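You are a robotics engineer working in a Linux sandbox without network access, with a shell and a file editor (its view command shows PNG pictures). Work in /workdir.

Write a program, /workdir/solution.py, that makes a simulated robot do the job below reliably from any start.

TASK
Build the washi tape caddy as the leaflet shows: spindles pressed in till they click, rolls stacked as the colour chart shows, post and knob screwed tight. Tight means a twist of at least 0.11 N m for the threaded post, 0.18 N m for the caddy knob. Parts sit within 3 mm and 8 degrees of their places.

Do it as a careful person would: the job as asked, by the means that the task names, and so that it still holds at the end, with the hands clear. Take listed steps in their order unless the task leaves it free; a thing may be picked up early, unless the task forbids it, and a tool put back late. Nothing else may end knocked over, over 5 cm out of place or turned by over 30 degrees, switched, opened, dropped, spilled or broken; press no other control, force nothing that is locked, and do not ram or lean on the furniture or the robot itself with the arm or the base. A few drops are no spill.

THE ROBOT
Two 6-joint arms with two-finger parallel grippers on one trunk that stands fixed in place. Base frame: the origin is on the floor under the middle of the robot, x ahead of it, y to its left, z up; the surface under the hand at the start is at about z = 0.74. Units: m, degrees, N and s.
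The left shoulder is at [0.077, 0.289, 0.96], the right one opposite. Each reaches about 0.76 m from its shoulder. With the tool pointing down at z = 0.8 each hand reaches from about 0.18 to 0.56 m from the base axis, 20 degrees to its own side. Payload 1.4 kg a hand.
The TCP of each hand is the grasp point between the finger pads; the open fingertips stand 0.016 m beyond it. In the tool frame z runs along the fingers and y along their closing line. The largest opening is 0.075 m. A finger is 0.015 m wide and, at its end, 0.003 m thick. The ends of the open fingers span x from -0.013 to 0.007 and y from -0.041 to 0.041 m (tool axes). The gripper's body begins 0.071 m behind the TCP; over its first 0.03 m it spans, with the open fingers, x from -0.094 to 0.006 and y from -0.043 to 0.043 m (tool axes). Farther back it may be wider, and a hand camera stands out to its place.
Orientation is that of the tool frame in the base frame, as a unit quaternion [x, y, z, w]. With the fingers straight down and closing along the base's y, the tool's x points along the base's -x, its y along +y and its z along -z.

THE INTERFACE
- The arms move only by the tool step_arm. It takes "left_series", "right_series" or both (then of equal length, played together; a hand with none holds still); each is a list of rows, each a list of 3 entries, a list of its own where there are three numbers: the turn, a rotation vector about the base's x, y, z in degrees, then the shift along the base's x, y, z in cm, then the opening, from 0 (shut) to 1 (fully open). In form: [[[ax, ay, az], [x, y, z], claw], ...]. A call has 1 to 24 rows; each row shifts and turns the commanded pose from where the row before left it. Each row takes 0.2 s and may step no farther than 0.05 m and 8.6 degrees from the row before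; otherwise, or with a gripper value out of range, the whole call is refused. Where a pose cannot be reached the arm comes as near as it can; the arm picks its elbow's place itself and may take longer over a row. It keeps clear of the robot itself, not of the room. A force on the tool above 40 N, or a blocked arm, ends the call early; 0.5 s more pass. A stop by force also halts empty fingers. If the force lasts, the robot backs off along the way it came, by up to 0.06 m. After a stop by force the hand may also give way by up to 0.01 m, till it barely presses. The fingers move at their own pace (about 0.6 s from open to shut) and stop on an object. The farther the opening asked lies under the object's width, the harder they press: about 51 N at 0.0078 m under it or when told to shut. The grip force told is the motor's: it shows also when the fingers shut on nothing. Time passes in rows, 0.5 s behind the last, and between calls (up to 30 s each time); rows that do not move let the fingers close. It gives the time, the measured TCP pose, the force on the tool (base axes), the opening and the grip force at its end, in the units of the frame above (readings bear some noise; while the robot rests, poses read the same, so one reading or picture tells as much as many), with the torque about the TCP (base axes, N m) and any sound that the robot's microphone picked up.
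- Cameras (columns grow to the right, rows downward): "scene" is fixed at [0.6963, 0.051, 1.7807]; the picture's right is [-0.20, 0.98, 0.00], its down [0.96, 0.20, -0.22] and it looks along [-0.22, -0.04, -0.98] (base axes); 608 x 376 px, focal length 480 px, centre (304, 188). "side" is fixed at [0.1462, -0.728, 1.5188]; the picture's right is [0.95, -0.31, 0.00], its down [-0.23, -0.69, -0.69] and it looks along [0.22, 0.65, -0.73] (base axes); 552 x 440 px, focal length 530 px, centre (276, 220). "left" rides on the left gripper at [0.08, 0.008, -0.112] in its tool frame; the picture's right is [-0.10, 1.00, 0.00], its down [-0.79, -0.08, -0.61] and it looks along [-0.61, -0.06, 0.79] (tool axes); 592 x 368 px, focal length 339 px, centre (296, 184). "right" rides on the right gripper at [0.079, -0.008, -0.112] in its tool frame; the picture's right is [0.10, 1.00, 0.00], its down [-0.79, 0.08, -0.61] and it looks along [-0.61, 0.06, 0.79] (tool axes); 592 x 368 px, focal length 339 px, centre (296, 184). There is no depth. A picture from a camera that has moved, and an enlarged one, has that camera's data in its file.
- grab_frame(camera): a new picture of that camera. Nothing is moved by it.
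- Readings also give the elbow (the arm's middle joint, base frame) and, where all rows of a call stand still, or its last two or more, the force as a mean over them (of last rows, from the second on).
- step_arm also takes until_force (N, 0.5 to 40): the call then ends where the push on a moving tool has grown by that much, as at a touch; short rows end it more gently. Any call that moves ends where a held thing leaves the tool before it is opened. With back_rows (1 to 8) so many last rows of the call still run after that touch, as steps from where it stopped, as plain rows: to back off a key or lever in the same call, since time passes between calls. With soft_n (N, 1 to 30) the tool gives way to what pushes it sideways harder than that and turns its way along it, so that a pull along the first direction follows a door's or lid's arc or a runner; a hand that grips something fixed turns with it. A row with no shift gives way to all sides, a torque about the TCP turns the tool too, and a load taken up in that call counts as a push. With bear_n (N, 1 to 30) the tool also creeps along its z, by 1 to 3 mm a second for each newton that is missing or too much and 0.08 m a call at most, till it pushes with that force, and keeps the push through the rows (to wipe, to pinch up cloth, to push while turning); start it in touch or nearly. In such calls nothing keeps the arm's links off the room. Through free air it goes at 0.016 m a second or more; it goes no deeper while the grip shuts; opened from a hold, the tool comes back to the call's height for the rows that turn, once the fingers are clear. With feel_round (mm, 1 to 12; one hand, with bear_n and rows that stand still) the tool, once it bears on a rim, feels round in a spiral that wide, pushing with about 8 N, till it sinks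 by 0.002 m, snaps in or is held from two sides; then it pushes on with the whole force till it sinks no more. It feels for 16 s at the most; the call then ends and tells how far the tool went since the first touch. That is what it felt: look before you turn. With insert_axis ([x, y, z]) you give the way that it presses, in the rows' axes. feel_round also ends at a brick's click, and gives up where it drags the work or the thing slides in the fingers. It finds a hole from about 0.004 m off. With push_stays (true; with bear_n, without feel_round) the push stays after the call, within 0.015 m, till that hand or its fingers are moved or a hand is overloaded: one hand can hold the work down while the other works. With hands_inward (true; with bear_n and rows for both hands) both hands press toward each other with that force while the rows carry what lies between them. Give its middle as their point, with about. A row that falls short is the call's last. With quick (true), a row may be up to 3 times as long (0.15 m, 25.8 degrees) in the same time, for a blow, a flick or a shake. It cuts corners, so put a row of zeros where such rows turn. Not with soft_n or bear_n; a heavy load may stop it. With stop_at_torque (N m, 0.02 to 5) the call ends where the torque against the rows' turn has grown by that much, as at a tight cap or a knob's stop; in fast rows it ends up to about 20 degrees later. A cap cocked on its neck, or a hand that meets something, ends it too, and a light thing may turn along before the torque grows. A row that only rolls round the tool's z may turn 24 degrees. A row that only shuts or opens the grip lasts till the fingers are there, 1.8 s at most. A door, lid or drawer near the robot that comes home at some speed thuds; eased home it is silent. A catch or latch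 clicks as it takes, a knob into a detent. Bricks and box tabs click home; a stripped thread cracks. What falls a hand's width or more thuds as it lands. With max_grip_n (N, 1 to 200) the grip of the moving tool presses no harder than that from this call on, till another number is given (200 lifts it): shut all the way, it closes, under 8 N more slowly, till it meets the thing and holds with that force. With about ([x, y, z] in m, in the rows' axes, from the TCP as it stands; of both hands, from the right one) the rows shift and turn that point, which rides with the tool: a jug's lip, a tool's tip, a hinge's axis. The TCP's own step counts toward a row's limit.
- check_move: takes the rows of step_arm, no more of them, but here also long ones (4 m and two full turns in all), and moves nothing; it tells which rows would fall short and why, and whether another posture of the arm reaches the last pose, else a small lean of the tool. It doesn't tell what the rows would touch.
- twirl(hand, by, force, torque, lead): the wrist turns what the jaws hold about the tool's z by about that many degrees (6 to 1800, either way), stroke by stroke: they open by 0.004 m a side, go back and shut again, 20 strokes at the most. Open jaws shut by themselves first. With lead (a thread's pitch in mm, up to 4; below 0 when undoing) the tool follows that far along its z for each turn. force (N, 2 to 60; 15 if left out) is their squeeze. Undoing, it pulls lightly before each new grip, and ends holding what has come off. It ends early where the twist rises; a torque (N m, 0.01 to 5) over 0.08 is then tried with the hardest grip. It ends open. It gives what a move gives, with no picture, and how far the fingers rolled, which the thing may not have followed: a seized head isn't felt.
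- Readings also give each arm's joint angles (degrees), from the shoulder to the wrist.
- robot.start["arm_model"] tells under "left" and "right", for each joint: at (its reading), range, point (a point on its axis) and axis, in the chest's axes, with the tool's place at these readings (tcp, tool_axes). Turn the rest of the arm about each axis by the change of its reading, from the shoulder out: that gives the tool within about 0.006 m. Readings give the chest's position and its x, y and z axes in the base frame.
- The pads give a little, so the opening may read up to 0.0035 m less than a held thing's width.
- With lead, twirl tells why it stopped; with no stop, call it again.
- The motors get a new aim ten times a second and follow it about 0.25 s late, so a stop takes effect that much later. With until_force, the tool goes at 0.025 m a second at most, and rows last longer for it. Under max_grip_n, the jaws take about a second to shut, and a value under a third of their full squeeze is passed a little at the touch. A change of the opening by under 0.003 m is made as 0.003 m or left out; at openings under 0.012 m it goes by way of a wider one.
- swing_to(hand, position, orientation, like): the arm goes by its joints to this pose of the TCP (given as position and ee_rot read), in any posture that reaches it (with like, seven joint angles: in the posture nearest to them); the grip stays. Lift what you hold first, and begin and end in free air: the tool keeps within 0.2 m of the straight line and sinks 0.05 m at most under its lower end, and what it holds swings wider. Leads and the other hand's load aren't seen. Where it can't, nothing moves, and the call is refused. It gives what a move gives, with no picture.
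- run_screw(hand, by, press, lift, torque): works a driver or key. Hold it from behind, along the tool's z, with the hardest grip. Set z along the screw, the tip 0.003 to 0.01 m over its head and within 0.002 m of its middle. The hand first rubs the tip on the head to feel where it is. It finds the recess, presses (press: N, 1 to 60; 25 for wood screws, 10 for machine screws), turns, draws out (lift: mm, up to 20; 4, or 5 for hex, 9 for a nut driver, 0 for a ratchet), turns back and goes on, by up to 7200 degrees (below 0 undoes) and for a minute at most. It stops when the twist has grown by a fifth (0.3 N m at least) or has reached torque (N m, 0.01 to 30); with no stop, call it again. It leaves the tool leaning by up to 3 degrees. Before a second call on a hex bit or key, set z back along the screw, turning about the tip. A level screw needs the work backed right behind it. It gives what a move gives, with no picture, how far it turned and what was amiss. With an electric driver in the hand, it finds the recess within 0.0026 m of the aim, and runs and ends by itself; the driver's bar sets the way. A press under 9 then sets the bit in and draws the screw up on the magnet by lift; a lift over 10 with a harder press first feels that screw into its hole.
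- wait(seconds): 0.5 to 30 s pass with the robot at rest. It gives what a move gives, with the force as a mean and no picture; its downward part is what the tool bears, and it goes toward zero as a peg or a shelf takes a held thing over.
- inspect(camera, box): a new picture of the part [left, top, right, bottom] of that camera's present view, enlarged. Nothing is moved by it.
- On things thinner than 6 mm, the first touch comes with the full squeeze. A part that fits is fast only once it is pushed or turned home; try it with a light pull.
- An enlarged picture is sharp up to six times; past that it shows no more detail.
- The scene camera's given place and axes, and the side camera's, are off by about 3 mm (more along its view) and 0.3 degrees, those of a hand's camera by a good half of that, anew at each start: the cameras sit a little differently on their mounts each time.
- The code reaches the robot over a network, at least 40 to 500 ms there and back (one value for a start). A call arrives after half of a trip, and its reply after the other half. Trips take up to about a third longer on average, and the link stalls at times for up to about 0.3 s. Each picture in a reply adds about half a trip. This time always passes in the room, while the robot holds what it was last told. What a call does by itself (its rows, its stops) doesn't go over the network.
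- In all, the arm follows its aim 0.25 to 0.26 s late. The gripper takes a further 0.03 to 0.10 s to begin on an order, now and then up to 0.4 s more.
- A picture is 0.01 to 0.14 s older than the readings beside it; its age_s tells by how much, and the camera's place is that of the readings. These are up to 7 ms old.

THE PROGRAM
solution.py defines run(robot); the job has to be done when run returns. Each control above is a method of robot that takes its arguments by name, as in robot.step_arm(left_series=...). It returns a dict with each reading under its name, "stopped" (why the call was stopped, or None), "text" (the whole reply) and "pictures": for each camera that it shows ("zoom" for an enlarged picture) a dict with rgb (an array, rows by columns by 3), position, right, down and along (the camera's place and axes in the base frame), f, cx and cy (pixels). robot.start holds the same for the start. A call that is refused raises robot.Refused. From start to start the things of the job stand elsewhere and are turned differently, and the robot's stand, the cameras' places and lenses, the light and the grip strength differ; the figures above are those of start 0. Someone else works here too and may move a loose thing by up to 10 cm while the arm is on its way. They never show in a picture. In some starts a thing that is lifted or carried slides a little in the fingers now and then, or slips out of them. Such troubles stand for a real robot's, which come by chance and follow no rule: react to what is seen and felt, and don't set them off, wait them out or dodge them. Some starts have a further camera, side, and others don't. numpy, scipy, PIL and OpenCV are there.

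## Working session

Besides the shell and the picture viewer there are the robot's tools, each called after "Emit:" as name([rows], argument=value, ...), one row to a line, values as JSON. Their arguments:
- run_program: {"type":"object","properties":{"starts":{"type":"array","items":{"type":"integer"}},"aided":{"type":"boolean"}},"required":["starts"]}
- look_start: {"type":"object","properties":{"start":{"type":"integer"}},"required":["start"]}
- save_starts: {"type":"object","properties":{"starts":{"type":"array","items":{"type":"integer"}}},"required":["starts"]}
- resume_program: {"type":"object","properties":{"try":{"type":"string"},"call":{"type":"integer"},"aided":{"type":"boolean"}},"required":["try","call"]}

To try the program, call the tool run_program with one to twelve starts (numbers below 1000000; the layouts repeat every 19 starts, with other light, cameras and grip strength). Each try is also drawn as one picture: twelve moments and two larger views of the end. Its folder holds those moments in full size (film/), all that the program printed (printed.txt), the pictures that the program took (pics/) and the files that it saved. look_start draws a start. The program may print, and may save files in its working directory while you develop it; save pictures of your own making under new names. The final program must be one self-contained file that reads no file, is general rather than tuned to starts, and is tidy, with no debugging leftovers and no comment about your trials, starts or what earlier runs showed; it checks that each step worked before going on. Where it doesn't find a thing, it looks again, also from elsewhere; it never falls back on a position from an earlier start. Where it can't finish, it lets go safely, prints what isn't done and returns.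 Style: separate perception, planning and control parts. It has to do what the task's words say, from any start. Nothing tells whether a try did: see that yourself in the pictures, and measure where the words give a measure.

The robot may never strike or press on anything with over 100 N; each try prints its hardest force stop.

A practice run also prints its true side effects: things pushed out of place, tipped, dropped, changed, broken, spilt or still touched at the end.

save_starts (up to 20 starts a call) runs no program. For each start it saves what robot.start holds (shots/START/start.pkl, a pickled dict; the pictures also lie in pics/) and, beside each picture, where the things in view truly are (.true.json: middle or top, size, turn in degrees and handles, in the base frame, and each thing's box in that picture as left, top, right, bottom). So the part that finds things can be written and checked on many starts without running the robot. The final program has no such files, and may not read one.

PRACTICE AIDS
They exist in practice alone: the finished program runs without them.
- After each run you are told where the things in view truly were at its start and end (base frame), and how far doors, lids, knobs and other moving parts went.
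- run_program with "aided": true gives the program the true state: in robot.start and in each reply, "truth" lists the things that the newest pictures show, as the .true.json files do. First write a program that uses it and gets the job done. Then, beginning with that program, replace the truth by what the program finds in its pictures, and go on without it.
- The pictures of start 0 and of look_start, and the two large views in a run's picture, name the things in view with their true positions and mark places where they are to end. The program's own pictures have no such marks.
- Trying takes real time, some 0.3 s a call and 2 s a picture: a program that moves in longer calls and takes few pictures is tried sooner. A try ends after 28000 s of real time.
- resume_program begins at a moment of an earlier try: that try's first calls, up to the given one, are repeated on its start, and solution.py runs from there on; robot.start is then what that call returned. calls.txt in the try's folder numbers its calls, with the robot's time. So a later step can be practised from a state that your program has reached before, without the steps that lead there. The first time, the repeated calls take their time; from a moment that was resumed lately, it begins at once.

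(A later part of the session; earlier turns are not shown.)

```bash
cd /workdir && cat src/40_survey* src/35_spot* src/80_job* src/90_run*
```

```text
class Scene:
    """What is known to stand on the table."""

    def __init__(self):
        self.parts = []

    def all(self, shape):
        return [part for part in self.parts if part.shape is shape]

    def the(self, shape):
        return self.all(shape)[0]

    def near(self, place, radius, but=()):
        return [part for part in self.parts
                if part not in but and length(part.middle - place) < radius + part.shape.extent]

    def floors(self):
        return [part for part in self.parts if part.shape in (MAT, RACK, BASE)]

    def ground(self, points):
        """The height of the surface that a thing would rest on at these points."""
        flat = np.array(points, float).reshape(-1, 3)
        heights = np.full(len(flat), TABLE_HEIGHT)
        for floor in self.floors():
            flat[:, 2] = floor.pose[2, 3] - 2.5 * MM
            heights = np.where(floor.gap(flat) < 0, np.maximum(heights, floor.pose[2, 3]), heights)
        return heights.reshape(np.shape(points)[:-1])

    def settled(self, part):
        """The part as it comes to rest at its place: flat, or tipped over the mat's edge."""
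        skin = apply(part.pose, part.shape.skin(3 * MM)) - part.middle

        def height(rotation):
            points = skin @ rotation.T
            return float((self.ground(points + part.middle) - points[:, 2]).max())

        best, lowest = np.eye(3), height(np.eye(3))
        under = self.ground(skin[skin[:, 2] < skin[:, 2].min() + 4 * MM] + part.middle)
        if np.ptp(under) > 0 and self.all(MAT):
            for axis in np.r_[self.the(MAT).pose[:3, :2].T, -self.the(MAT).pose[:3, :2].T]:
                for tilt in np.arange(2, 29, 2) * DEG:
                    level = height(turn(axis * tilt))
                    if level < lowest - 0.2 * MM:
                        best, lowest = turn(axis * tilt), level
        centre = np.r_[part.middle[:2], lowest]
        return part.at(frame(centre, best) @ frame(-part.middle) @ part.pose)

    def crowded(self, part):
        """Whether the part would be inside a known one."""
        skin = apply(part.pose, part.shape.skin(6 * MM) * 0.75 + part.shape.middle * 0.25)
        return any(other.gap(skin).min() < -1.5 * MM for other in self.near(part.middle, part.shape.extent)
                   if other.shape not in (MAT, CHART, RACK))


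def rest_guesses(scene, part, eye):
    """Where along its line of sight a spotted part may rest, and how it would lie there."""
    if isinstance(part.shape, Slab) or part.shape is BASE:
        return [part]
    if part.shape is SPINDLE and part.axis[2] > 0.9:
        holes = [apply(rack.pose, hole) for rack in scene.all(RACK) for hole in RACK_HOLES]
        return [part.at(frame(hole)) for hole in holes if length(hole - part.pose[:3, 3]) < 8 * MM]
    if part.shape is PLATE:
        return [part]
    guesses = []
    for level in sorted({TABLE_HEIGHT, *(floor.pose[2, 3] for floor in scene.floors())}):
        sight = (part.middle - eye) / (part.middle[2] - eye[2])
        moved = part.at(shifted(part.pose, sight * (level - TopView.LEVEL)))
        for nudge in np.array([(0, 0, 0), (3, 3, 0), (-3, -3, 0), (3, -3, 0), (-3, 3, 0)]) * MM:
            if abs(scene.ground(moved.middle + nudge) - level) < MM:
                rested = scene.settled(moved.at(shifted(moved.pose, nudge)))
                back = part.middle + sight * (rested.middle[2] - part.middle[2]) - rested.middle
                guess = rested.at(shifted(rested.pose, back))
                if all(angle_between(guess.axis, other.axis) > 5 * DEG
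                       or abs(guess.middle[2] - other.middle[2]) > 2.5 * MM for other in guesses):
                    guesses.append(guess)
    return guesses


def rest_doubt(part, shift):
    """How far off a resting part may be, if its place is known to within shift (MM)."""
    slope = angle_between(part.axis, Z)
    tipped = min(slope, abs(slope - np.pi / 2), np.pi - slope) > 1.5 * DEG
    tilt, rise = (5, 2) if tipped else (0.3, 0.3)
    spin = 0.3 if isinstance(part.shape, Turned) and not part.shape.holes and abs(part.axis[2]) > 0.7 else 5
    return spread([tilt, tilt, spin], [shift, shift, rise])


def refit(scene, part, views, doubt, reach, blockers=()):
    """The part moved onto its edges in the views, and the fit that did it."""
    others = [other for other in scene.near(part.middle, 0.12, [part]) if other.shape not in (MAT, CHART)]
    fit = fit_edges([part], views, part.middle, doubt, reach, [*others, *blockers])
    return part.at(fit.motion @ part.pose), fit


def tint(scene, part, points, views, blockers=()):
    """The colour at some points of a part, in logarithms, against the mat's in the same light."""
    ring = part.middle + np.concatenate([(part.shape.extent * share + 12 * MM) * around(np.arange(36) * 10 * DEG)
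                                         for share in (1.0, 1.25, 1.5)])
    ring[:, 2] = scene.ground(ring)
    ring = ring[(ring[:, 2] < TopView.LEVEL + MM) & (scene.the(CHART).gap(ring) > 2 * MM)]
    for blocker in (*scene.near(part.middle, 0.2, [part, scene.the(MAT)]), *blockers):
        points, ring = (spots[~blocker.hides(spots, views[0].eye)] for spots in (points, ring))
    tints = []
    for view in views:
        own, ground = points[view.shows(points)], ring[view.shows(ring)]
        if len(own) > 2 and len(ground) > 5:
            light = np.log(view.colours(ground) + 20) - (ground[:, 2:] < TABLE_HEIGHT + MM) * TABLE_TINT
            tints.extend(np.log(view.colours(own) + 20) - np.median(light, axis=0))
    return np.median(tints, axis=0) if tints else None


TABLE_TINT = np.array([0.02, -0.06, -0.18])
TINTS = {"black": (-0.92, -0.87, -0.78), "brown": (-0.21, -0.44, -0.65), "grey": (-0.11, -0.05, 0.0),
         "white": (0.26, 0.28, 0.30), "red": (0.09, -0.68, -0.66), "orange": (0.22, -0.20, -0.77),
         "yellow": (0.24, 0.18, -0.69), "pink": (0.23, -0.05, 0.12), "purple": (-0.24, -0.52, 0.12),
         "blue": (-0.74, -0.41, 0.12), "teal": (-0.84, 0.03, 0.08), "green": (-0.58, -0.01, -0.49)}


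def name_colours(tints, names):
    """Gives each tint a different one of the names; None where none is near enough."""
    misses = np.linalg.norm(np.array(tints)[:, None] - np.array([TINTS[name] for name in names]), axis=2)
    named = [None] * len(tints)
    for row, column in zip(*linear_sum_assignment(np.minimum(misses, 0.8) ** 2)):
        if misses[row, column] < 0.55:
            named[row] = names[column]
    return named


def read_chart(scene, views, blockers=()):
    """The colours of each stack from the bottom up, or None if the chart can't be read."""
    chart = scene.the(CHART)
    ends = np.array([(x, y, 0) for x in (-4, -2, 0, 2, 4) for y in (-27.2, -26.2, 26.2, 27.2)]) * MM
    cells = [X * x + Y * y for y in CHART_COLUMNS.values() for x in CHART_ROWS]
    for pose in (chart.pose, chart.pose @ frame(rotation=turn(Z * np.pi))):
        tints = [tint(scene, chart, apply(pose, centre + ends), views, blockers) for centre in cells]
        if all(cell is not None for cell in tints):
            names = name_colours(tints, list(TINTS))
            if None not in names:
                return {stack: names[4 * k:4 * k + 4] for k, stack in enumerate(CHART_COLUMNS)}
    return None


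def leaflet_behind(mat):
    """The leaflet leans back from a line just behind the mat."""
    back = mat.pose[:3, 0] * np.sign(mat.pose[0, 0])
    rotation = turn(Z * bearing(back)) @ turn(Y * -61 * DEG)
    foot = np.r_[(mat.pose[:3, 3] + back * (MAT.size[0] / 2 + 0.03))[:2], TABLE_HEIGHT]
    return Part(LEAFLET, frame(foot + rotation[:, 0] * LEAFLET.size[0] / 2, rotation))


class Search:
    """Looks through views from one eye for the parts that the scene still lacks."""

    WORKSPACE = ((0.15, -0.58), (0.82, 0.58))
    # Shape, how many there are, the least merit, and the ways that it lies: (tilt, turns, sweep, rise, patch).
    USUAL = [(MAT, 1, 0.45, [(0, 120, 180, -MAT_HEIGHT, 1.2)]),
             (CHART, 1, 0.55, [(0, 120, 360, 0, 1.2)]),
             (BASE, 1, 0.5, [(0, 12, 120, 0, 0.3)]),
             (RACK, 1, 0.58, [(0, 45, 180, 0, 1.2)]),
             (PLATE, 1, 0.5, [(0, 20, 120, 8 * MM, 0.3)]),
             (ROLL, 12, 0.55, [(0, 1, 360, 0, 0.2)]),
             (SPINDLE, 3, 0.42, [(90, 45, 360, 0, 0.25), (0, 1, 360, 2 * MM, 0.05)]),
             (POST, 1, 0.58, [(0, 1, 360, 0, 0.05)]),
             (KNOB, 1, 0.4, [(0, 1, 360, 0, 0.2)])]
    FALLEN = [(PLATE, 1, 0.5, [(0, 20, 120, 0, 0.3), (0, 20, 120, -MAT_HEIGHT, 0.3)]),
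              (ROLL, 12, 0.5, [(90, 18, 180, 0, 0.2)]),
              (POST, 1, 0.5, [(90, 45, 360, 0, 0.25)]),
              (KNOB, 1, 0.42, [(90, 24, 360, 0, 0.2), (180, 1, 360, 0, 0.2)])]

    def __init__(self, scene, views, blockers=(), region=WORKSPACE, phantoms=()):
        """phantoms are parts that once seemed to be there, and weren't at a closer look."""
        self.scene, self.views, self.region, self.phantoms = scene, views, region, phantoms
        self.blockers = [ROBOT_BENCH, *blockers]
        self.nearness = float(np.clip(views[0].eye[2] - TABLE_HEIGHT, 0.45, 1.0))
        self.tops = {}

    @classmethod
    def within_sight(cls, scene, view, gripper):
        """A search of as much of the table as a hand's camera shows well."""
        grid = np.array([(x, y, TopView.LEVEL) for x, y in itertools.product(
            *(np.arange(low, high, 0.02) for low, high in zip(*cls.WORKSPACE)))])
        shown = grid[view.shows(grid) & (np.linalg.norm(grid - view.eye, axis=1) < 0.52), :2]
        return cls(scene, [view], [gripper], (shown.min(0), shown.max(0) + 0.02) if len(shown) else cls.WORKSPACE)

    @staticmethod
    def lacks(scene, wanted):
        return any(len(scene.all(shape)) < count for shape, count, *_ in wanted)

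    @classmethod
    def restore(cls, scene, parts):
        """Takes back known parts that a search has neither found nor ruled out: they may be hidden."""
        for part in parts:
            most = 1 if part.colour else next(count for shape, count, *_ in cls.USUAL if shape is part.shape)
            if sum(other.name == part.name for other in scene.parts) < most and not scene.crowded(part):
                scene.parts.append(part)

    def top(self, shape):
        coarse = isinstance(shape, Slab)
        if coarse not in self.tops:
            self.tops[coarse] = TopView(self.views, self.region, *((3 * MM, 0.42) if coarse else (1.5 * MM, 0.11)))
            self.tops[coarse].erase([part for part in self.scene.parts if not (coarse and part.shape is MAT)])
        self.tops[coarse].blank(self.blockers + [leaflet_behind(mat) for mat in self.scene.all(MAT)])
        return self.tops[coarse]

    def run(self, wanted):
        for shape, count, least, ways in wanted:
            lacking = count - len(self.scene.all(shape))
            if lacking > 0 and (shape is MAT or self.scene.all(MAT)):
                found = [pair for way in ways for pair in self.spot(shape, way, lacking)]
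                self.take(shape, [part for merit, part in sorted(found, key=lambda pair: -pair[0]) if merit > least], lacking)

    def take(self, shape, candidates, lacking):
        taken = []
        for part in candidates:
            ruled_out = any(other.shape is shape and length(other.middle - part.middle) < 10 * MM for other in self.phantoms)
            if len(taken) < lacking and not ruled_out and not self.scene.crowded(part):
                taken.append(part)
                self.scene.parts.append(part)
        if shape is ROLL and taken:
            self.name_rolls(taken)
        for top in self.tops.values():
            top.erase([part for part in taken if part.shape is not MAT])

    def name_rolls(self, rolls):
        tints = {roll: tint(self.scene, roll, roll.face, self.views, self.blockers) for roll in rolls}
        tints = {roll: value for roll, value in tints.items() if value is not None}
        free = [name for name in TINTS if all(roll.colour != name for roll in self.scene.all(ROLL))]
        for roll, name in zip(tints, name_colours(list(tints.values()), free) if tints else ()):
            roll.colour = name
        self.scene.parts = [part for part in self.scene.parts if part.shape is not ROLL or part.colour]

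    def spot(self, shape, way, lacking):
        """The places where a shape is seen to lie in one way, as (merit, part)."""
        top, tried, found = self.top(shape), [], []
        likeness = top.paleness(self.scene.the(MAT)) if shape in (SPINDLE, KNOB) else None
        parts = [Part(shape, pose) for pose in resting_poses(shape, *way[:4])]
        for score, part in top.matches(parts, way[4] * self.nearness, likeness):
            if len(tried) == 3 + lacking + 2 * (shape is SPINDLE) * lacking:
                break
            if all(length(part.middle - other.middle) > 15 * MM or part.axis @ other.axis < 0.7 for other in tried):
                guesses = [guess for guess in rest_guesses(self.scene, part, top.eye) if not self.scene.crowded(guess)]
                fits = [refit(self.scene, guess, self.views, rest_doubt(guess, 3), 2 * top.cell, self.blockers)
                        for guess in guesses]
                if fits:
                    tried.append(part)
                    part, fit = max(fits, key=lambda pair: pair[1].support)
                    found.append(((fit.support + score) / 2, part))
        return found


class TopView:
    """Views from one eye laid out on the level of the mat, where a part looks alike wherever it is."""

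    LEVEL = TABLE_HEIGHT + MAT_HEIGHT

    def __init__(self, views, region, cell, border):
        self.eye, self.onto_level, self.cell = views[0].eye, views[0].onto_level, cell
        self.low, self.high = np.array(region)
        self.origin = self.low - border
        axes = [np.arange(start, end, cell) for start, end in zip(self.origin, self.high + border)]
        grid = np.stack(np.meshgrid(*axes, [self.LEVEL], indexing="ij"), -1)[:, :, 0].astype(np.float32)
        self.grid, self.hues = grid, np.zeros(grid.shape[:2] + (2,), np.float32)
        self.field, self.shown = np.zeros(grid.shape[:2], np.complex64), np.zeros(grid.shape[:2], bool)
        for view in views:
            shown = view.shows(grid, 0)
            if shown.any():
                cut = tuple(slice(index.min(), index.max() + 1) for index in np.nonzero(shown))
                scale = view.focal / np.median(view.local(grid[shown])[:, 2])
                tones = view.tones(view.project(grid[cut]), max(0.5 * cell * scale, 0.6))
                tones = cv2.GaussianBlur(tones, (0, 0), 0.8)
                self.field[shown], self.shown[shown] = edge_field(tones, 0.04)[shown[cut]], True
                self.hues[shown] = -np.diff(tones[shown[cut]]) / view.HUE_STRESS

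    def blank(self, blockers):
        """Leaves out what lies behind these things."""
        coarse = self.grid[::4, ::4].reshape(-1, 3).astype(float)
        hidden = np.any([blocker.hides(coarse, self.eye) for blocker in blockers], axis=0)
        hidden = cv2.resize(hidden.reshape(self.grid[::4, ::4].shape[:2]).astype(np.uint8), None, fx=4, fy=4)
        self.shown &= hidden[:self.shown.shape[0], :self.shown.shape[1]] == 0
        self.field *= self.shown

    def paleness(self, mat):
        """How much each cell has the hue of pale wood, judged against the hue of the mat."""
        coarse = (slice(None, None, 4),) * 2
        on_mat = self.shown[coarse] & (mat.gap(self.grid[coarse].reshape(-1, 3)) < MM).reshape(self.shown[coarse].shape)
        neutral = np.median(self.hues[coarse][on_mat if on_mat.sum() > 50 else self.shown[coarse]], axis=0)
        misses = (self.hues - neutral - np.float32([0.10, 0.19])) / np.float32([0.07, 0.15])
        return 1 / (1 + (misses ** 2).sum(2) ** 2)

    def erase(self, parts):
        """Blanks the edges of known parts, so that they are not taken for others."""
        known = np.zeros(self.field.shape, np.uint8)
        for part in parts:
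            rows = visible_edges([part], self.eye)
            for stretch in np.linspace(-0.5, 0.5, 5) * part.shape.spacing:
                cells = self.cells(rows[:, :3] + stretch * rows[:, 3:6])
                known[tuple(cells[((cells >= 0) & (cells < known.shape)).all(1)].T)] = 1
        self.field[cv2.dilate(known, np.ones((3, 3), np.uint8)) > 0] = 0

    def cells(self, points):
        return np.round((self.onto_level(points, self.LEVEL)[:, :2] - self.origin) / self.cell).astype(int)

    def matches(self, parts, patch, likeness=None):
        """The likeliest places for parts that are posed over the origin, as (score, part), best first.

        likeness tells how well each cell's colour suits the parts.
        """
        found = []
        counts = np.maximum(np.round((self.high - self.low) / patch), 1).astype(int)
        size = (self.high - self.low) / counts
        reach = np.ceil(size / self.cell / 2).astype(int) + 1
        for index in np.ndindex(*counts):
            centre = np.round((self.low + size * (np.array(index) + 0.5) - self.origin) / self.cell).astype(int)
            if self.shown[tuple(slice(c - r, c + r) for c, r in zip(centre, reach))].any():
                place = np.r_[self.origin + centre * self.cell, self.LEVEL]
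                for part in parts:
                    shift = self.onto_level(place, part.middle[2]) - part.middle
                    found += self.peaks(part.at(shifted(part.pose, shift)), place, reach, likeness)
        return sorted(found, key=lambda match: -match[0])

    def swept(self, layer, points, weights, reach):
        """The weighted sum of a layer under the points, for every shift of them within reach."""
        total = np.zeros(2 * reach + 1, layer.dtype)
        for (row, column), weight in zip(self.cells(points) - reach, weights.astype(layer.dtype)):
            window = layer[row:row + total.shape[0], column:column + total.shape[1]]
            if window.shape == total.shape:
                total += weight * window
        return total.real / len(points)

    def peaks(self, part, place, reach, likeness):
        rows = thinned(visible_edges([part], self.eye), 90)
        along = unit(self.onto_level(rows[:, :3] + 1e-4 * rows[:, 3:6], self.LEVEL)
                     - self.onto_level(rows[:, :3], self.LEVEL))
        weights = -(along[:, 0] - 1j * along[:, 1]) ** 2
        spots = self.onto_level(rows[:, :3], self.LEVEL)[:, :2]
        spots -= spots.mean(0)
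        one_side = spots @ np.linalg.svd(spots, full_matrices=False)[2][1] > 0
        halves = [self.swept(self.field, rows[side, :3], weights[side], reach) for side in (one_side, ~one_side)]
        scores = (halves[0] + halves[1] + 2 * np.minimum(*halves)) / 4
        if likeness is not None:
            face = thinned(part.face, 23)
            scores *= self.swept(likeness, face, np.ones(len(face)), reach)
        tops = np.argwhere((scores == cv2.dilate(scores, np.ones((9, 9)))) & (scores > 0.1))
        found = []
        for top in sorted(tops, key=lambda top: -scores[tuple(top)])[:6]:
            middle = self.onto_level(place + np.r_[(top - reach) * self.cell, 0], part.middle[2])
            found.append((scores[tuple(top)], part.at(shifted(part.pose, middle - part.middle))))
        return found


def resting_poses(shape, tilt, turns=1, sweep=360, rise=0.0):
    """A shape's poses at a tilt (degrees), on the mat's level, with its middle over the origin."""
    poses = []
    for angle in np.arange(turns) * sweep / turns:
        rotation = turn(Z * angle * DEG) @ turn(Y * tilt * DEG)
        middle, lowest = rotation @ shape.middle, (shape.skin(3 * MM) @ rotation[2]).min()
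        poses.append(frame([-middle[0], -middle[1], TopView.LEVEL + rise - lowest], rotation))
    return poses


class Job:
    """Goes through the steps of the leaflet, and puts right what goes wrong."""

    ATTEMPTS = 7

    def __init__(self, robot):
        self.bench = Workbench(robot)
        self.hands, self.steps = Handling(self.bench), None
        self.troubles = (Mishap, robot.Refused, ValueError, LookupError)

    def prepare(self):
        """Finds the parts, reads the chart and calibrates the arms."""
        bench, scene = self.bench, self.bench.scene
        chart = None
        for _ in range(3):
            if chart is None or not scene.all(BASE):
                views = bench.survey(Search.USUAL)
                chart = read_chart(scene, views, bench.own_parts()) if scene.all(CHART) else None
        if not scene.all(BASE):
            raise Mishap("the base is not found")
        base = scene.the(BASE)
        base.pose = frame(base.pose[:3, 3], turn(Z * wrap(bearing(base.pose[:3, 0]), 120 * DEG)))
        bench.assembly = [base]
        bench.planner.take_stock()
        note("parts", len(scene.parts), chart)
        for arm in bench.arms.values():
            for view, gripper in bench.calibrate(arm):
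                if Search.lacks(scene, Search.USUAL):
                    Search.within_sight(scene, view, gripper).run(Search.USUAL)
                if chart is None and scene.all(CHART):
                    chart = read_chart(scene, [view], [gripper])
            note("calibration", len(arm.calibration.sightings), arm.calibration.offsets / DEG, len(scene.parts))
        bench.search_closely(Search.USUAL)
        bench.planner.take_stock()
        if chart is None:
            raise Mishap("the colour chart can't be read")
        self.steps = leaflet_steps(chart)
        ckpt(self, 0)

    def work(self):
        """Does the steps in their order; after a mishap it puts things right and tries the step again."""
        while self.steps:
            step = self.steps[0]
            for attempt in range(self.ATTEMPTS):
                try:
                    note("STEP", step.name, self.bench.link.reply["time"])
                    if attempt:
                        self.recover(step)
                    self.perform(step)
                    break
                except self.troubles as trouble:
                    note("MISHAP", trouble)
                    print(f"{step.name}: {trouble}")
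                    step.failures += [self.hands.last_hold] * (self.hands.last_hold is not None)
            else:
                raise Mishap(f"the {step.name} has failed {self.ATTEMPTS} times")
            self.bench.assembly.append(step.part)
            self.steps.pop(0)
            ckpt(self, len(self.bench.assembly) - 1)

    def withdraw(self):
        """Leaves the hands empty and clear of the table, whatever state the work is in."""
        for _ in range(3):
            with contextlib.suppress(*self.troubles):
                if self.steps:
                    self.empty_hands(self.steps[0])
                return self.bench.park()

    def perform(self, step):
        """Does a step, or what is left of it, and checks that the part is home."""
        bench, hands = self.bench, self.hands
        if step.part is None:
            arm = hands.fetch(step)
            release = hands.present(arm, step)
            hands.engage(arm, step, release)
        else:
            seat = bench.base.pose @ step.seat
            if step.part.pose[2, 3] - seat[2, 3] < step.tolerance and (step.fastened or not GRASPS[step.shape].push):
                return
            arm = hands.grasp(step.part, bench.planner.regrip(step.part, step), step.lift + 10 * MM)
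            if arm is None:
                raise Mishap(f"the {step.name} has moved")
            release = inverse(bench.base.pose) @ step.part.pose
            release[:3, 3] = step.seat[:3, 3]
        make_fast = {POST: hands.screw_home, KNOB: hands.screw_home, SPINDLE: hands.press_home}
        make_fast.get(step.shape, hands.slide_home)(arm, step, release)
        step.part.pose = hands.over(step, release, 0)
        if not bench.see_seated(step.part, step, bench.both_views(arm, step.part)) < step.tolerance:
            raise Mishap(f"the {step.name} is not seen to be home")

    def empty_hands(self, step):
        """Lets go of what is on its seat, lays down what else is held, and lifts the hands clear."""
        bench = self.bench
        for arm in bench.arms.values():
            arm.rows = []
            if arm.held is None or arm.held is step.part or not arm.spans(arm.held.shape):
                if arm.asked == 0:
                    arm.lead(arm.wanted[None])
                    arm.queue()
                    arm.open(min(max(arm.opening, GRASPS[step.shape].width) + 8 * MM, Gripper.FULL_OPENING))
            rise = bench.base.pose[2, 3] + 0.12 - arm.pose[2, 3]
            if arm.held:
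                rise = min(rise + 0.03, 25 * MM)
            if rise > 5 * MM:
                arm.move(bench.planner.way_out(arm.hand, arm.pose, rise), pace=0.012)
            if arm.held:
                self.hands.set_down(arm, bench.planner.stops(arm.held))

    def recover(self, step):
        """Frees the hands, and finds out anew where the base and the loose parts are."""
        bench, scene = self.bench, self.bench.scene
        self.empty_hands(step)
        scene.parts = [part for part in scene.parts if part in bench.assembly or part is not self.hands.handled]
        bench.find_assembly()
        if step.part and self.on_seat(step):
            return
        loose = [part for part in scene.parts if part not in bench.assembly and part.shape not in (MAT, CHART)]
        scene.parts = [part for part in scene.parts if part not in loose]
        views = bench.survey(Search.USUAL)
        Search.restore(scene, loose)
        wanted = [kind for kind in Search.USUAL + Search.FALLEN if kind[0] is step.shape]
        if self.lacks(step):
            Search(scene, views, bench.own_parts(), phantoms=bench.phantoms).run(wanted)
        if self.lacks(step) and not self.on_seat(step):
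            bench.search_closely(wanted)

    def lacks(self, step):
        """Whether fewer parts of the step's kind are known than the steps that are left need."""
        needed = [other for other in self.steps if (other.shape, other.colour) == (step.shape, step.colour)]
        return len(self.bench.loose(step)) < len(needed)

    def on_seat(self, step):
        """Looks from both sides whether the step's part stands on its seat, and notes it if so."""
        bench = self.bench
        part = Part(step.shape, bench.base.pose @ step.seat, step.colour)
        for arm in bench.arms.values():
            bench.post_lookout(arm)
        views = [bench.watch(arm, [part.at(raised(part.pose, step.entries[0]))]) for arm in bench.arms.values()]
        views = [view for view in views if view]
        if views and np.isfinite(bench.see_seated(part, step, views)):
            bench.scene.parts.append(part)
            step.part = self.hands.handled = part
        else:
            step.part, step.fastened = None, False
        return step.part is not None


def run(robot):
    job = Job(robot)
    try:
        job.prepare()
        job.work()
    except job.troubles as trouble:
        print(f"Stopped: {trouble}.")
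    job.withdraw()
    if job.steps is None:
        print("Not done: the whole caddy.")
    elif job.steps:
        print("Not done: " + ", ".join(step.name for step in job.steps) + ".")
    else:
        print("The caddy is built.")
```

```bash
cd /workdir && cat src/50_plan*
```

```text
# ======================================================================================
# PLANNING
# ======================================================================================

class Step:
    """One step of the leaflet: a part and its seat on the base.

    On its way down the part has to find a peg or a hole at each of the entries. They, and the
    height clear at which it is free of everything, are in MM above the seat. It finds them from
    as far aside as its play, and then sinks past them by more than its bite. It counts as home
    where it is seen within the tolerance of its seat.
    """

    HOVER = 20 * MM
    PLAY = {POST: 1.2 * MM, SPINDLE: 1.2 * MM, ROLL: 4.5 * MM, PLATE: 1.6 * MM, KNOB: 1.2 * MM}
    TOLERANCE = {POST: 1.5 * MM, SPINDLE: 1.0 * MM, ROLL: 2.5 * MM, PLATE: 2.0 * MM, KNOB: 2.0 * MM}

    def __init__(self, name, shape, seat, entries, clear=None, colour=None):
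        self.name, self.shape, self.seat, self.colour = name, shape, frame(seat), colour
        self.entries, self.clear = np.array(entries) * MM, (clear or entries[0]) * MM
        self.lift, self.play, self.tolerance = self.clear + self.HOVER, self.PLAY[shape], self.TOLERANCE[shape]
        self.bite = -0.5 * MM if shape is KNOB else 1.5 * MM
        self.part, self.fastened, self.failures = None, False, []


def leaflet_steps(chart):
    sockets = {stack: heading(angle) * SOCKET_RADIUS for stack, angle in SOCKETS.items()}
    steps = [Step("post", POST, np.zeros(3), [9.5])]
    steps += [Step(f"{stack} spindle", SPINDLE, socket, [10]) for stack, socket in sockets.items()]
    steps += [Step(f"{colour} roll", ROLL, socket + Z * level * ROLL_HEIGHT, [66 - 15 * level], 74 - 15 * level, colour)
              for stack, socket in sockets.items() for level, colour in enumerate(chart[stack])]
    return steps + [Step("plate", PLATE, Z * POST_HEIGHT, [16, 8]),
                    Step("knob", KNOB, Z * (POST_HEIGHT + PLATE.thickness), [8])]


def room(balls, obstacles):
    """The least gap between the things about and each set of balls (x, y, z, radius).

    The surfaces that parts rest on count as a little farther: fingertips have to go near them.
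    """
    flat = balls.reshape(-1, 4)
    gaps = np.minimum(flat[:, 2] - flat[:, 3] - TABLE_HEIGHT + 2 * MM, 0.03)
    for part in obstacles:
        near = np.flatnonzero(((flat[:, :3] - part.middle) ** 2).sum(1) < (part.shape.extent + 0.03 + flat[:, 3]) ** 2)
        if len(near):
            allowance = 2 * MM * (part.shape in (MAT, CHART, BASE)) - 6 * MM * (part.shape in (BENCH, LEAFLET))
            gaps[near] = np.minimum(gaps[near], part.gap(flat[near, :3]) - flat[near, 3] + allowance)
    return gaps.reshape(balls.shape[:-1]).min(-1)


def placed(poses, balls):
    """Balls in the tool's frame, at each of the tool's poses."""
    points = balls[:, :3] @ np.swapaxes(poses[..., :3, :3], -1, -2) + poses[..., None, :3, 3]
    return np.concatenate([points, np.broadcast_to(balls[:, 3:], points.shape[:-1] + (1,))], -1)


def bench_room(poses, balls):
    """The least gap between the robot's bench and some balls, at each of the tool's poses."""
    balls = placed(poses, balls)
    return (ROBOT_BENCH.gap(balls[..., :3]) - balls[..., 3]).min(-1)


def raised(poses, height):
    return shifted(poses, Z * height)


def spins(angles):
    """Turns about z, as poses."""
    return np.array([frame(rotation=turn(Z * angle)) for angle in angles])


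class Grasps:
    """The ways to hold a shape, as poses of the tool in the shape's frame.

    Each may be turned about the shape's axis by any of the turns, which changes nothing
    for the shape.
    """

    def __init__(self, shape, width, squeeze, points, pad, leans, floor=-100, turns=36, slides=(0,), push=0):
        """points: (x, z, cost) on the shape, which meet the fingers at the tool's z = pad; all in MM.

        The fingertips stay above the height floor of the shape. It may be let go short of its
        seat by any of the slides, and at its seat the hand must be able to press with push (N).
        """
        self.width, self.squeeze, self.push, self.screws = width * MM, squeeze, push, shape in (POST, KNOB)
        self.turns, self.slides = spins(np.arange(turns) * 2 * np.pi / turns), np.array(slides) * MM
        tips = np.array([(-7, 0, 16), (5.5, 0, 16)]) * MM
        holds, costs = [], []
        for (x, z, cost), lean in itertools.product(points, leans):
            hold = frame(np.array([x, 0, z]) * MM, tool_turn(0, lean * DEG)) @ frame(np.array([1, 0, -pad]) * MM)
            hold = raised(hold, max(floor * MM - apply(hold, tips)[:, 2].min(), 0))
            if (shape.gap(apply(hold, Gripper.BULK[:, :3])) - Gripper.BULK[:, 3]).min() > 0:
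                holds.append(frame(rotation=turn(Z * np.pi * (x < 0))) @ hold)
                costs.append(cost + abs(lean) / 100 + 0.6 * (push > 0 and abs(lean) > 50))
        self.holds, self.costs = np.array(holds), np.array(costs)


ALL_ROUND = [*range(-135, -44, 10), *range(0, 76, 5), *range(85, 136, 10)]
GRASPS = {
    ROLL: Grasps(ROLL, 40, 15, [(0, 9, 0), (0, 12.5, 0.6)], 9, range(-30, 56, 5), floor=2, slides=(0, 14, 28)),
    SPINDLE: Grasps(SPINDLE, 23, 45, [(0, 44, 0), (0, 54, 0.3), (0, 33, 0.1), (0, 22, 0.6)], 9, ALL_ROUND, push=22),
    POST: Grasps(POST, 20, 45, [(0, 48, 0), (0, 34, 0.4)], 10, ALL_ROUND, push=10),
    KNOB: Grasps(KNOB, 32, 30, [(0, 22, 0)], 7, ALL_ROUND, push=10),
    PLATE: Grasps(PLATE, 32, 30, [(32, 4, 0), (-32, 4, 0), (43, 4, 0.4), (-43, 4, 0.4)], 10, range(-30, 56, 5),
                  floor=-2.5, turns=3),
}


class Stances:
    """The poses from which one arm can hold a part where it is, and what each costs."""

    LEAST_SLACK, LEAST_ROOM, EASY = 2.5 * DEG, 3 * MM, 2.5

    def __init__(self, calibration, part, obstacles, lift, margin, holds=None, turns=None, push=0):
        """The hand comes down by lift, its fingers open by margin on each side of the part.

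        It has to clear the robot's bench both truly and by its readings, which the robot itself goes by.
        """
        grasps = GRASPS[part.shape]
        holds, turns = grasps.holds if holds is None else holds, grasps.turns if turns is None else turns
        self.poses = part.pose @ turns[None] @ holds[:, None]
        self.costs, self.surcharges = np.full(self.poses.shape[:2], np.inf), np.zeros(len(holds))
        usable = np.flatnonzero((abs(self.poses[..., 2, 1]) < 0.45) & (self.poses[..., 2, 2] < -0.2))
        poses = self.poses.reshape(-1, 4, 4)[usable]
        lifted = shifted(poses, Z * (lift - turns[usable % len(turns), 2:3, 3]))
        postures = [calibration.joints(poses), calibration.joints(lifted)]
        if push:
            postures.append(postures[0] + calibration.linkage.wind_up(postures[0], push))
        slack = np.min([calibration.slack(joints) for joints in postures], axis=0)
        reached = slack > self.LEAST_SLACK
        usable, poses, slack = usable[reached], poses[reached], slack[reached]
        if len(usable):
            obstacles = [other for other in obstacles if length(other.middle - part.middle) < 0.27 + other.shape.extent]
            balls = Gripper.balls(grasps.width + 2 * margin)
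            gaps = room(placed(poses, balls), obstacles)
            if ROBOT_BENCH.gap(part.middle) < 0.25:
                for tool in (lifted[reached], *(calibration.linkage.tool(joints[reached]) for joints in postures[:2])):
                    gaps = np.minimum(gaps, bench_room(tool, balls) - 6 * MM)
            cramped = np.minimum(1.5 * np.exp(-(gaps - self.LEAST_ROOM) / (2.5 * MM)), 100)
            self.costs.flat[usable] = cramped + 3 * np.exp(-slack / (6 * DEG)) + (poses[:, 2, 1] / 0.3) ** 2
            self.costs += turns[:, 2, 3] / (10 * MM)

    @property
    def best(self):
        """For each hold, the cost of its best turn."""
        return self.costs.min(1) + self.surcharges

    def pose(self, hold):
        return self.poses[hold, self.costs[hold].argmin()]


class Transfer:
    """How one hand takes a part on: the tool's pose at the part, and what it all costs.

    stop is a pose on the mat where the part has to be laid down first, or None.
    """

    def __init__(self, hand, pick, cost, stop=None):
        self.hand, self.pick, self.cost, self.stop = hand, pick, cost, stop


class Planner:
    """Chooses hands, grasps and ways among the things of a scene."""

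    PICK_LIFT, PICK_MARGIN, PLACE_MARGIN = 45 * MM, 6 * MM, 3 * MM
    FAIR_COST, RELAY_COST, WORST_COST = 5.0, 1.5, 40.0
    SIDE_LIMIT = 0.63

    def __init__(self, scene, calibrations):
        self.scene, self.calibrations = scene, calibrations
        self.fixtures, self.lookouts, self.idlers, self.watchers = [ROBOT_BENCH], {}, {}, {}

    @property
    def base(self):
        return self.scene.the(BASE).pose

    def take_stock(self):
        """Notes what stays on the table for good."""
        self.fixtures = [ROBOT_BENCH, leaflet_behind(self.scene.the(MAT))]
        self.fixtures += [Part(POST_PIN, post.pose) for post in self.scene.all(POST)]
        self.fixtures += [Part(PLATE_RISER, plate.pose) for plate in self.scene.all(PLATE)]
        self.choose_lookouts()

    def choose_lookouts(self):
        """Notes where each arm waits and watches while the other works."""
        for hand, other in zip(HANDS, HANDS[::-1]):
            linkage = self.calibrations[hand].linkage
            self.lookouts[hand] = joints = self.lookout(hand, self.base[:3, 3] + Z * 0.1)
            balls = np.r_[linkage.balls(joints), placed(linkage.tool(joints), Gripper.balls(0.05)[::3])]
            self.idlers[other] = Part(Cluster(balls + [0, 0, 0, 0.04]), np.eye(4))
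            self.watchers[other] = (linkage.tool(joints) @ linkage.CAMERA)[:3]

    def obstacles(self, *but):
        return [part for part in self.scene.parts if part not in but] + self.fixtures

    # ---- Grasps

    def picks(self, hand, part, pose, holds=None):
        """The stances for taking a part up from a pose, or for laying it down there."""
        return Stances(self.calibrations[hand], part.at(pose), self.obstacles(part) + [self.idlers[hand]],
                       self.PICK_LIFT, self.PICK_MARGIN, holds)

    def places(self, hand, part, step, holds=None):
        """The stances for putting a part on its seat."""
        grasps = GRASPS[part.shape]
        releases = np.concatenate([raised(grasps.turns, slide) for slide in grasps.slides
                                   if slide == 0 or slide < step.entries[-1] - 7 * MM])
        stances = Stances(self.calibrations[hand], part.at(self.base @ step.seat), self.obstacles(part), step.lift,
                          self.PLACE_MARGIN, holds, releases, grasps.push)
        if grasps.screws:
            stances.surcharges = np.maximum(30 / ((stances.costs < Stances.EASY).sum(1) + 0.5) - 2, 0)
        return stances

    def release(self, hand, part, step, grip):
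        """The part's pose for letting it go from a grip, in the other hand's sight if may be, and its cost."""
        grasps, stances = GRASPS[part.shape], self.places(hand, part, step, inverse(grip)[None])
        cost = stances.best[0]
        skin = apply(grip, part.shape.skin(12 * MM))
        for k, pose in enumerate(stances.poses[0]):
            if not grasps.screws and stances.costs[0, k] < self.WORST_COST:
                stances.costs[0, k] += 1.5 * Gripper(pose, grasps.width).hides(apply(pose, skin), self.watchers[hand]).mean()
        note("place", stances.best[0], "lean", angle_between(stances.pose(0)[:3, 2], -Z) / DEG)
        return stances.pose(0) @ grip, cost

    def hold_costs(self, hand, step):
        """What each hold costs in itself; more if it is like one that has failed again at this step."""
        grasps = GRASPS[step.shape]
        leans = np.arccos(-grasps.holds[:, 2, 2])
        return grasps.costs + sum(2.5 * (abs(leans - np.arccos(-hold[2, 2])) < 12 * DEG) + 0.5
                                  for failed, hold in step.failures[1:] if failed == hand)

    def choose(self, parts, step):
        """The part that is easiest to bring to the step's seat, and its next move."""
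        for relay in (False, True):
            part, transfer = min(((part, self.transfer(part, step, relay)) for part in parts), key=lambda pair: pair[1].cost)
            if transfer.cost < self.FAIR_COST:
                break
        return part, transfer

    def transfer(self, part, step, relay):
        """The next move of a part: to its seat, or with relay to a place from which it can get there."""
        costs = {hand: self.hold_costs(hand, step) for hand in HANDS}
        picks = {hand: self.picks(hand, part, part.pose) for hand in HANDS}
        places = {hand: self.places(hand, part, step) for hand in HANDS}

        def cheapest(first, second):
            totals = {hand: first[hand].best + second[hand].best + costs[hand] for hand in HANDS}
            hand = min(HANDS, key=lambda hand: totals[hand].min())
            return Transfer(hand, first[hand].pose(totals[hand].argmin()), totals[hand].min())

        direct = best = cheapest(picks, places)
        least = sum(min((ends[hand].best + costs[hand]).min() for hand in HANDS) for ends in (picks, places))
        for stop in self.stops(part) if relay else ():
            between = {hand: self.picks(hand, part, stop) for hand in HANDS}
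            there, onward = cheapest(picks, between), cheapest(between, places)
            cost = max(there.cost, onward.cost) + self.RELAY_COST
            if cost < best.cost and onward.cost < max(self.FAIR_COST, direct.cost / 2):
                best = Transfer(there.hand, there.pick, cost, stop)
            if best.cost < max(self.FAIR_COST, least):
                break
        return best

    def regrip(self, part, step):
        """How to take hold of a part that stands on its seat but isn't home."""
        places = {hand: self.places(hand, part, step) for hand in HANDS}
        totals = {hand: places[hand].best + self.hold_costs(hand, step) for hand in HANDS}
        hand = min(HANDS, key=lambda hand: totals[hand].min())
        pick = places[hand].pose(totals[hand].argmin())
        hold = GRASPS[part.shape].holds[totals[hand].argmin()]
        return Transfer(hand, shifted(pick, part.pose[:3, 3] - (pick @ inverse(hold))[:3, 3]), totals[hand].min())

    def stroke(self, hand, part, hold, sweep):
        """The angles from its present pose through which a hand can turn an upright part clockwise, by up to sweep."""
        angles = np.arange(200, -161, -4) * DEG
        costs = Stances(self.calibrations[hand], part, self.obstacles(part), 12 * MM, self.PICK_MARGIN,
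                        hold[None], spins(angles), GRASPS[part.shape].push).costs[0]
        near = (costs + abs(angles) / (20 * DEG)).argmin()
        blocked = np.r_[-1, np.flatnonzero(costs > min(max(Stances.EASY, costs[near] + 0.5), self.WORST_COST)), len(angles)]
        angles = angles[blocked[blocked <= near].max() + 1:blocked[blocked >= near].min()]
        spare = max(len(angles) - int(sweep / (4 * DEG)), 0) // 2
        return angles[spare:len(angles) - spare]

    def landing(self, hand, part, grip, stops):
        """The tool's pose for laying a held part down at one of the stops, and that stop; None if there is none.

        Where the grip doesn't let the part lie flat, it is let go just above the stop, or leaning on one end.
        """
        for rise, tilt in ((0, 0), (8, 0), (0, 30), (0, 60), (0, 85), (20, 0)):
            options = []
            for stop in stops:
                foot = apply(stop, Z * part.shape.cylinders[:, 3].min())
                pose = twist(np.r_[np.cross(stop[:3, 2], Z) * tilt * DEG, Z * rise * MM], foot) @ stop
                options.append((self.picks(hand, part, pose, inverse(grip)[None]), stop))
                if options[-1][0].best[0] < Stances.EASY:
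                    break
            options = [option for option in options if option[0].best[0] < self.WORST_COST]
            if options:
                stances, stop = min(options, key=lambda option: option[0].best[0])
                note("set down", part.name, stop[:3, 3], stances.best[0], rise, tilt)
                return stances.pose(0), stop
        return None

    def stops(self, part):
        """Poses in which a part may be set down on the mat, the roomiest first."""
        mat, shape = self.scene.the(MAT), part.shape
        others = [other for other in self.obstacles(part) if other.shape not in (MAT, CHART)]
        spots = np.array([(x, y, mat.pose[2, 3] + 8 * MM)
                          for x in np.arange(0.27, 0.6, 0.015) for y in np.arange(-0.3, 0.301, 0.015)])
        gaps = np.min([other.gap(spots) for other in others], axis=0)
        rim = np.min(MAT.size[:2] / 2 - abs(apply(inverse(mat.pose), spots)[:, :2]), axis=1)
        merits = np.minimum(gaps - shape.extent, 0.03) - 0.1 * np.linalg.norm(spots[:, :2] - [0.4, 0], axis=1)
        merits[(gaps < 0.6 * shape.extent + 8 * MM) | (rim < 0.5 * shape.extent + 6 * MM)] = -np.inf
        lying = shape is SPINDLE or (shape is POST and part.axis[2] < 0.5)
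        for _ in range(10):
            spot = spots[merits.argmax()]
            if np.isfinite(merits.max()):
                ways = (90, 12) if lying else (0, 4, 120) if shape is PLATE else (0,)
                for pose in resting_poses(shape, *ways):
                    pose = shifted(pose, np.r_[spot[:2], mat.pose[2, 3] - TopView.LEVEL])
                    skin = apply(pose, shape.skin(6 * MM))
                    if min(other.gap(skin).min() for other in others) > 8 * MM:
                        yield pose
            merits[np.linalg.norm(spots - spot, axis=1) < 0.05] = -np.inf

    # ---- Ways

    def way_out(self, hand, pose, height):
        """Where open fingers go to leave an upright part: upwards, and backwards if the arm is too short."""
        calibration, back = self.calibrations[hand], np.cross(Z, pose[:3, 1])
        back *= np.sign(back @ (calibration.linkage.origin - pose[:3, 3]))
        poses = np.array([shifted(pose, height * (up * Z + share * back))
                          for up in (1, 0.6) for share in (0, 0.25, 0.5, 0.8)])
        return poses[np.minimum(calibration.slack(calibration.joints(poses)), Stances.LEAST_SLACK).argmax()]

    def route(self, hand, start, goal, balls, obstacles):
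        """Joint readings from start to goal: straight where there is room, else in an arch."""
        calibration, share = self.calibrations[hand], np.linspace(0, 1, 81)[:, None]
        linkage, routes = calibration.linkage, []
        low = np.minimum(linkage.LOWEST + 3 * DEG, np.minimum(start, goal))
        high = np.maximum(linkage.HIGHEST - 3 * DEG, np.maximum(start, goal))
        arches = [(rise, way) for rise in (6, 12, 19, 28, 40)
                  for way in ((0, -1, 0, 0.5, 0, 0), (0, -1.6, 1, 0.5, 0, 0), (0, 0, -1.6, 0.8, 0, 0))]
        for rise, way in [(0, np.zeros(6)), *arches]:
            eased = share * share * (3 - 2 * share)
            joints = start + eased * (goal - start) + np.sin(np.pi * share).clip(0) ** 0.8 * rise * DEG * np.array(way)
            joints = np.clip(joints, low, high)
            angles = joints[::2] + calibration.offsets
            poses = calibration.stand @ linkage.tool(angles)
            gaps = np.min([room(placed(poses, balls), obstacles), room(linkage.balls(angles), obstacles),
                           bench_room(linkage.tool(joints[::2]), balls) + 12 * MM,
                           self.SIDE_LIMIT - abs(poses[:, 1, 3]), linkage.camera_gap(joints[::2]) + 22 * MM], axis=0)
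            gone = np.r_[0, np.cumsum(np.linalg.norm(np.diff(poses[:, :3, 3], axis=0), axis=1))]
            needed = np.minimum(np.minimum(gaps[0] + 0.25 * gone, gaps[-1] + 0.25 * (gone[-1] - gone)), 27 * MM) - 2 * MM
            routes.append(((gaps - needed).min(), joints))
            if routes[-1][0] >= 0:
                break
        return max(routes, key=lambda route: route[0])[1]

    # ---- Places to look from

    def parking(self, hand):
        """Joint readings at which the arm is out of the scene camera's way."""
        linkage = self.calibrations[hand].linkage
        yaw = 95 * DEG * np.sign(linkage.origin[1])
        return linkage.joints(frame(np.r_[(linkage.origin + 0.17 * heading(yaw))[:2], 1.0], tool_turn(yaw, 0)))

    def lookout(self, hand, target):
        """Joint readings at which the hand's camera watches a place from the arm's own side."""
        calibration = self.calibrations[hand]
        side, poses = np.sign(calibration.linkage.origin[1]), []
        for x, z in itertools.product(np.arange(0.2, 0.52, 0.03), (1.0, 1.04)):
            eye = np.array([x, side * np.clip(side * target[1] + 0.48, 0.44, 0.55), z])
            sight = target - eye
            lean = angle_between(sight, -Z) - 30 * DEG
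            rotation = tool_turn(bearing(sight), lean)
            poses.append(frame(eye - rotation @ calibration.camera[:3, 3], rotation))
        poses = np.array(poses)
        joints = calibration.joints(poses)
        merits = np.minimum(calibration.slack(joints), 12 * DEG) + 0.2 * poses[:, 0, 3]
        return joints[merits.argmax()]

    def overviews(self, hand):
        """Joint readings at which the hand's camera looks down on the table, where it is then, and where it looks."""
        calibration = self.calibrations[hand]
        side = np.sign(calibration.linkage.origin[1])
        grid = itertools.product(np.arange(0.25, self.base[0, 3] + 0.04, 0.05), np.arange(-0.14, 0.43, 0.08), (0.92, 0.96),
                                 np.arange(-150, 151, 30) * DEG, np.arange(-30, 51, 20) * DEG)
        poses = np.array([frame((x, side * y, z), tool_turn(yaw, lean)) for x, y, z, yaw, lean in grid])
        joints = calibration.linkage.joints(poses)
        eyes, sights = poses[:, :3] @ np.r_[calibration.camera[:3, 3], 1], poses[:, :3, :3] @ [-0.4, 0, 0.92]
        hits = eyes + sights * (self.base[2, 3] - eyes[:, 2:]) / np.minimum(sights[:, 2:], -0.01)
        usable = (calibration.linkage.slack(joints) > 10 * DEG) & (sights[:, 2] < -0.3) & (eyes[:, 0] < self.base[0, 3] + 0.1)
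        return joints[usable], eyes[usable], hits[usable]

    def calibration_stances(self, hand, count):
        """Joint readings, as unlike as may be, at which the hand's camera sees the parts from above."""
        joints, _, hits = self.overviews(hand)
        joints = joints[(abs(hits[:, 0] - self.base[0, 3] + 0.05) < 0.15) & (abs(hits[:, 1] - self.base[1, 3]) < 0.3)]
        scaled = joints / [1, 0.7, 0.7, 0.7, 0.8, 1.4]
        chosen = [np.linalg.norm(scaled - scaled.mean(0), axis=1).argmin()]
        while len(chosen) < count:
            chosen.append(np.linalg.norm(scaled[:, None] - scaled[chosen], axis=2).min(1).argmax())
        return joints[chosen]

    def search_stance(self, hand, target):
        """Joint readings at which the hand's camera looks at a place on the table as steeply as may be."""
        joints, eyes, hits = self.overviews(hand)
        misses = np.linalg.norm((hits - target)[:, :2], axis=1) + 0.3 * np.linalg.norm((eyes - target)[:, :2], axis=1)
        return joints[(misses + 0.02 * abs(joints[:, 5])).argmin()]
```

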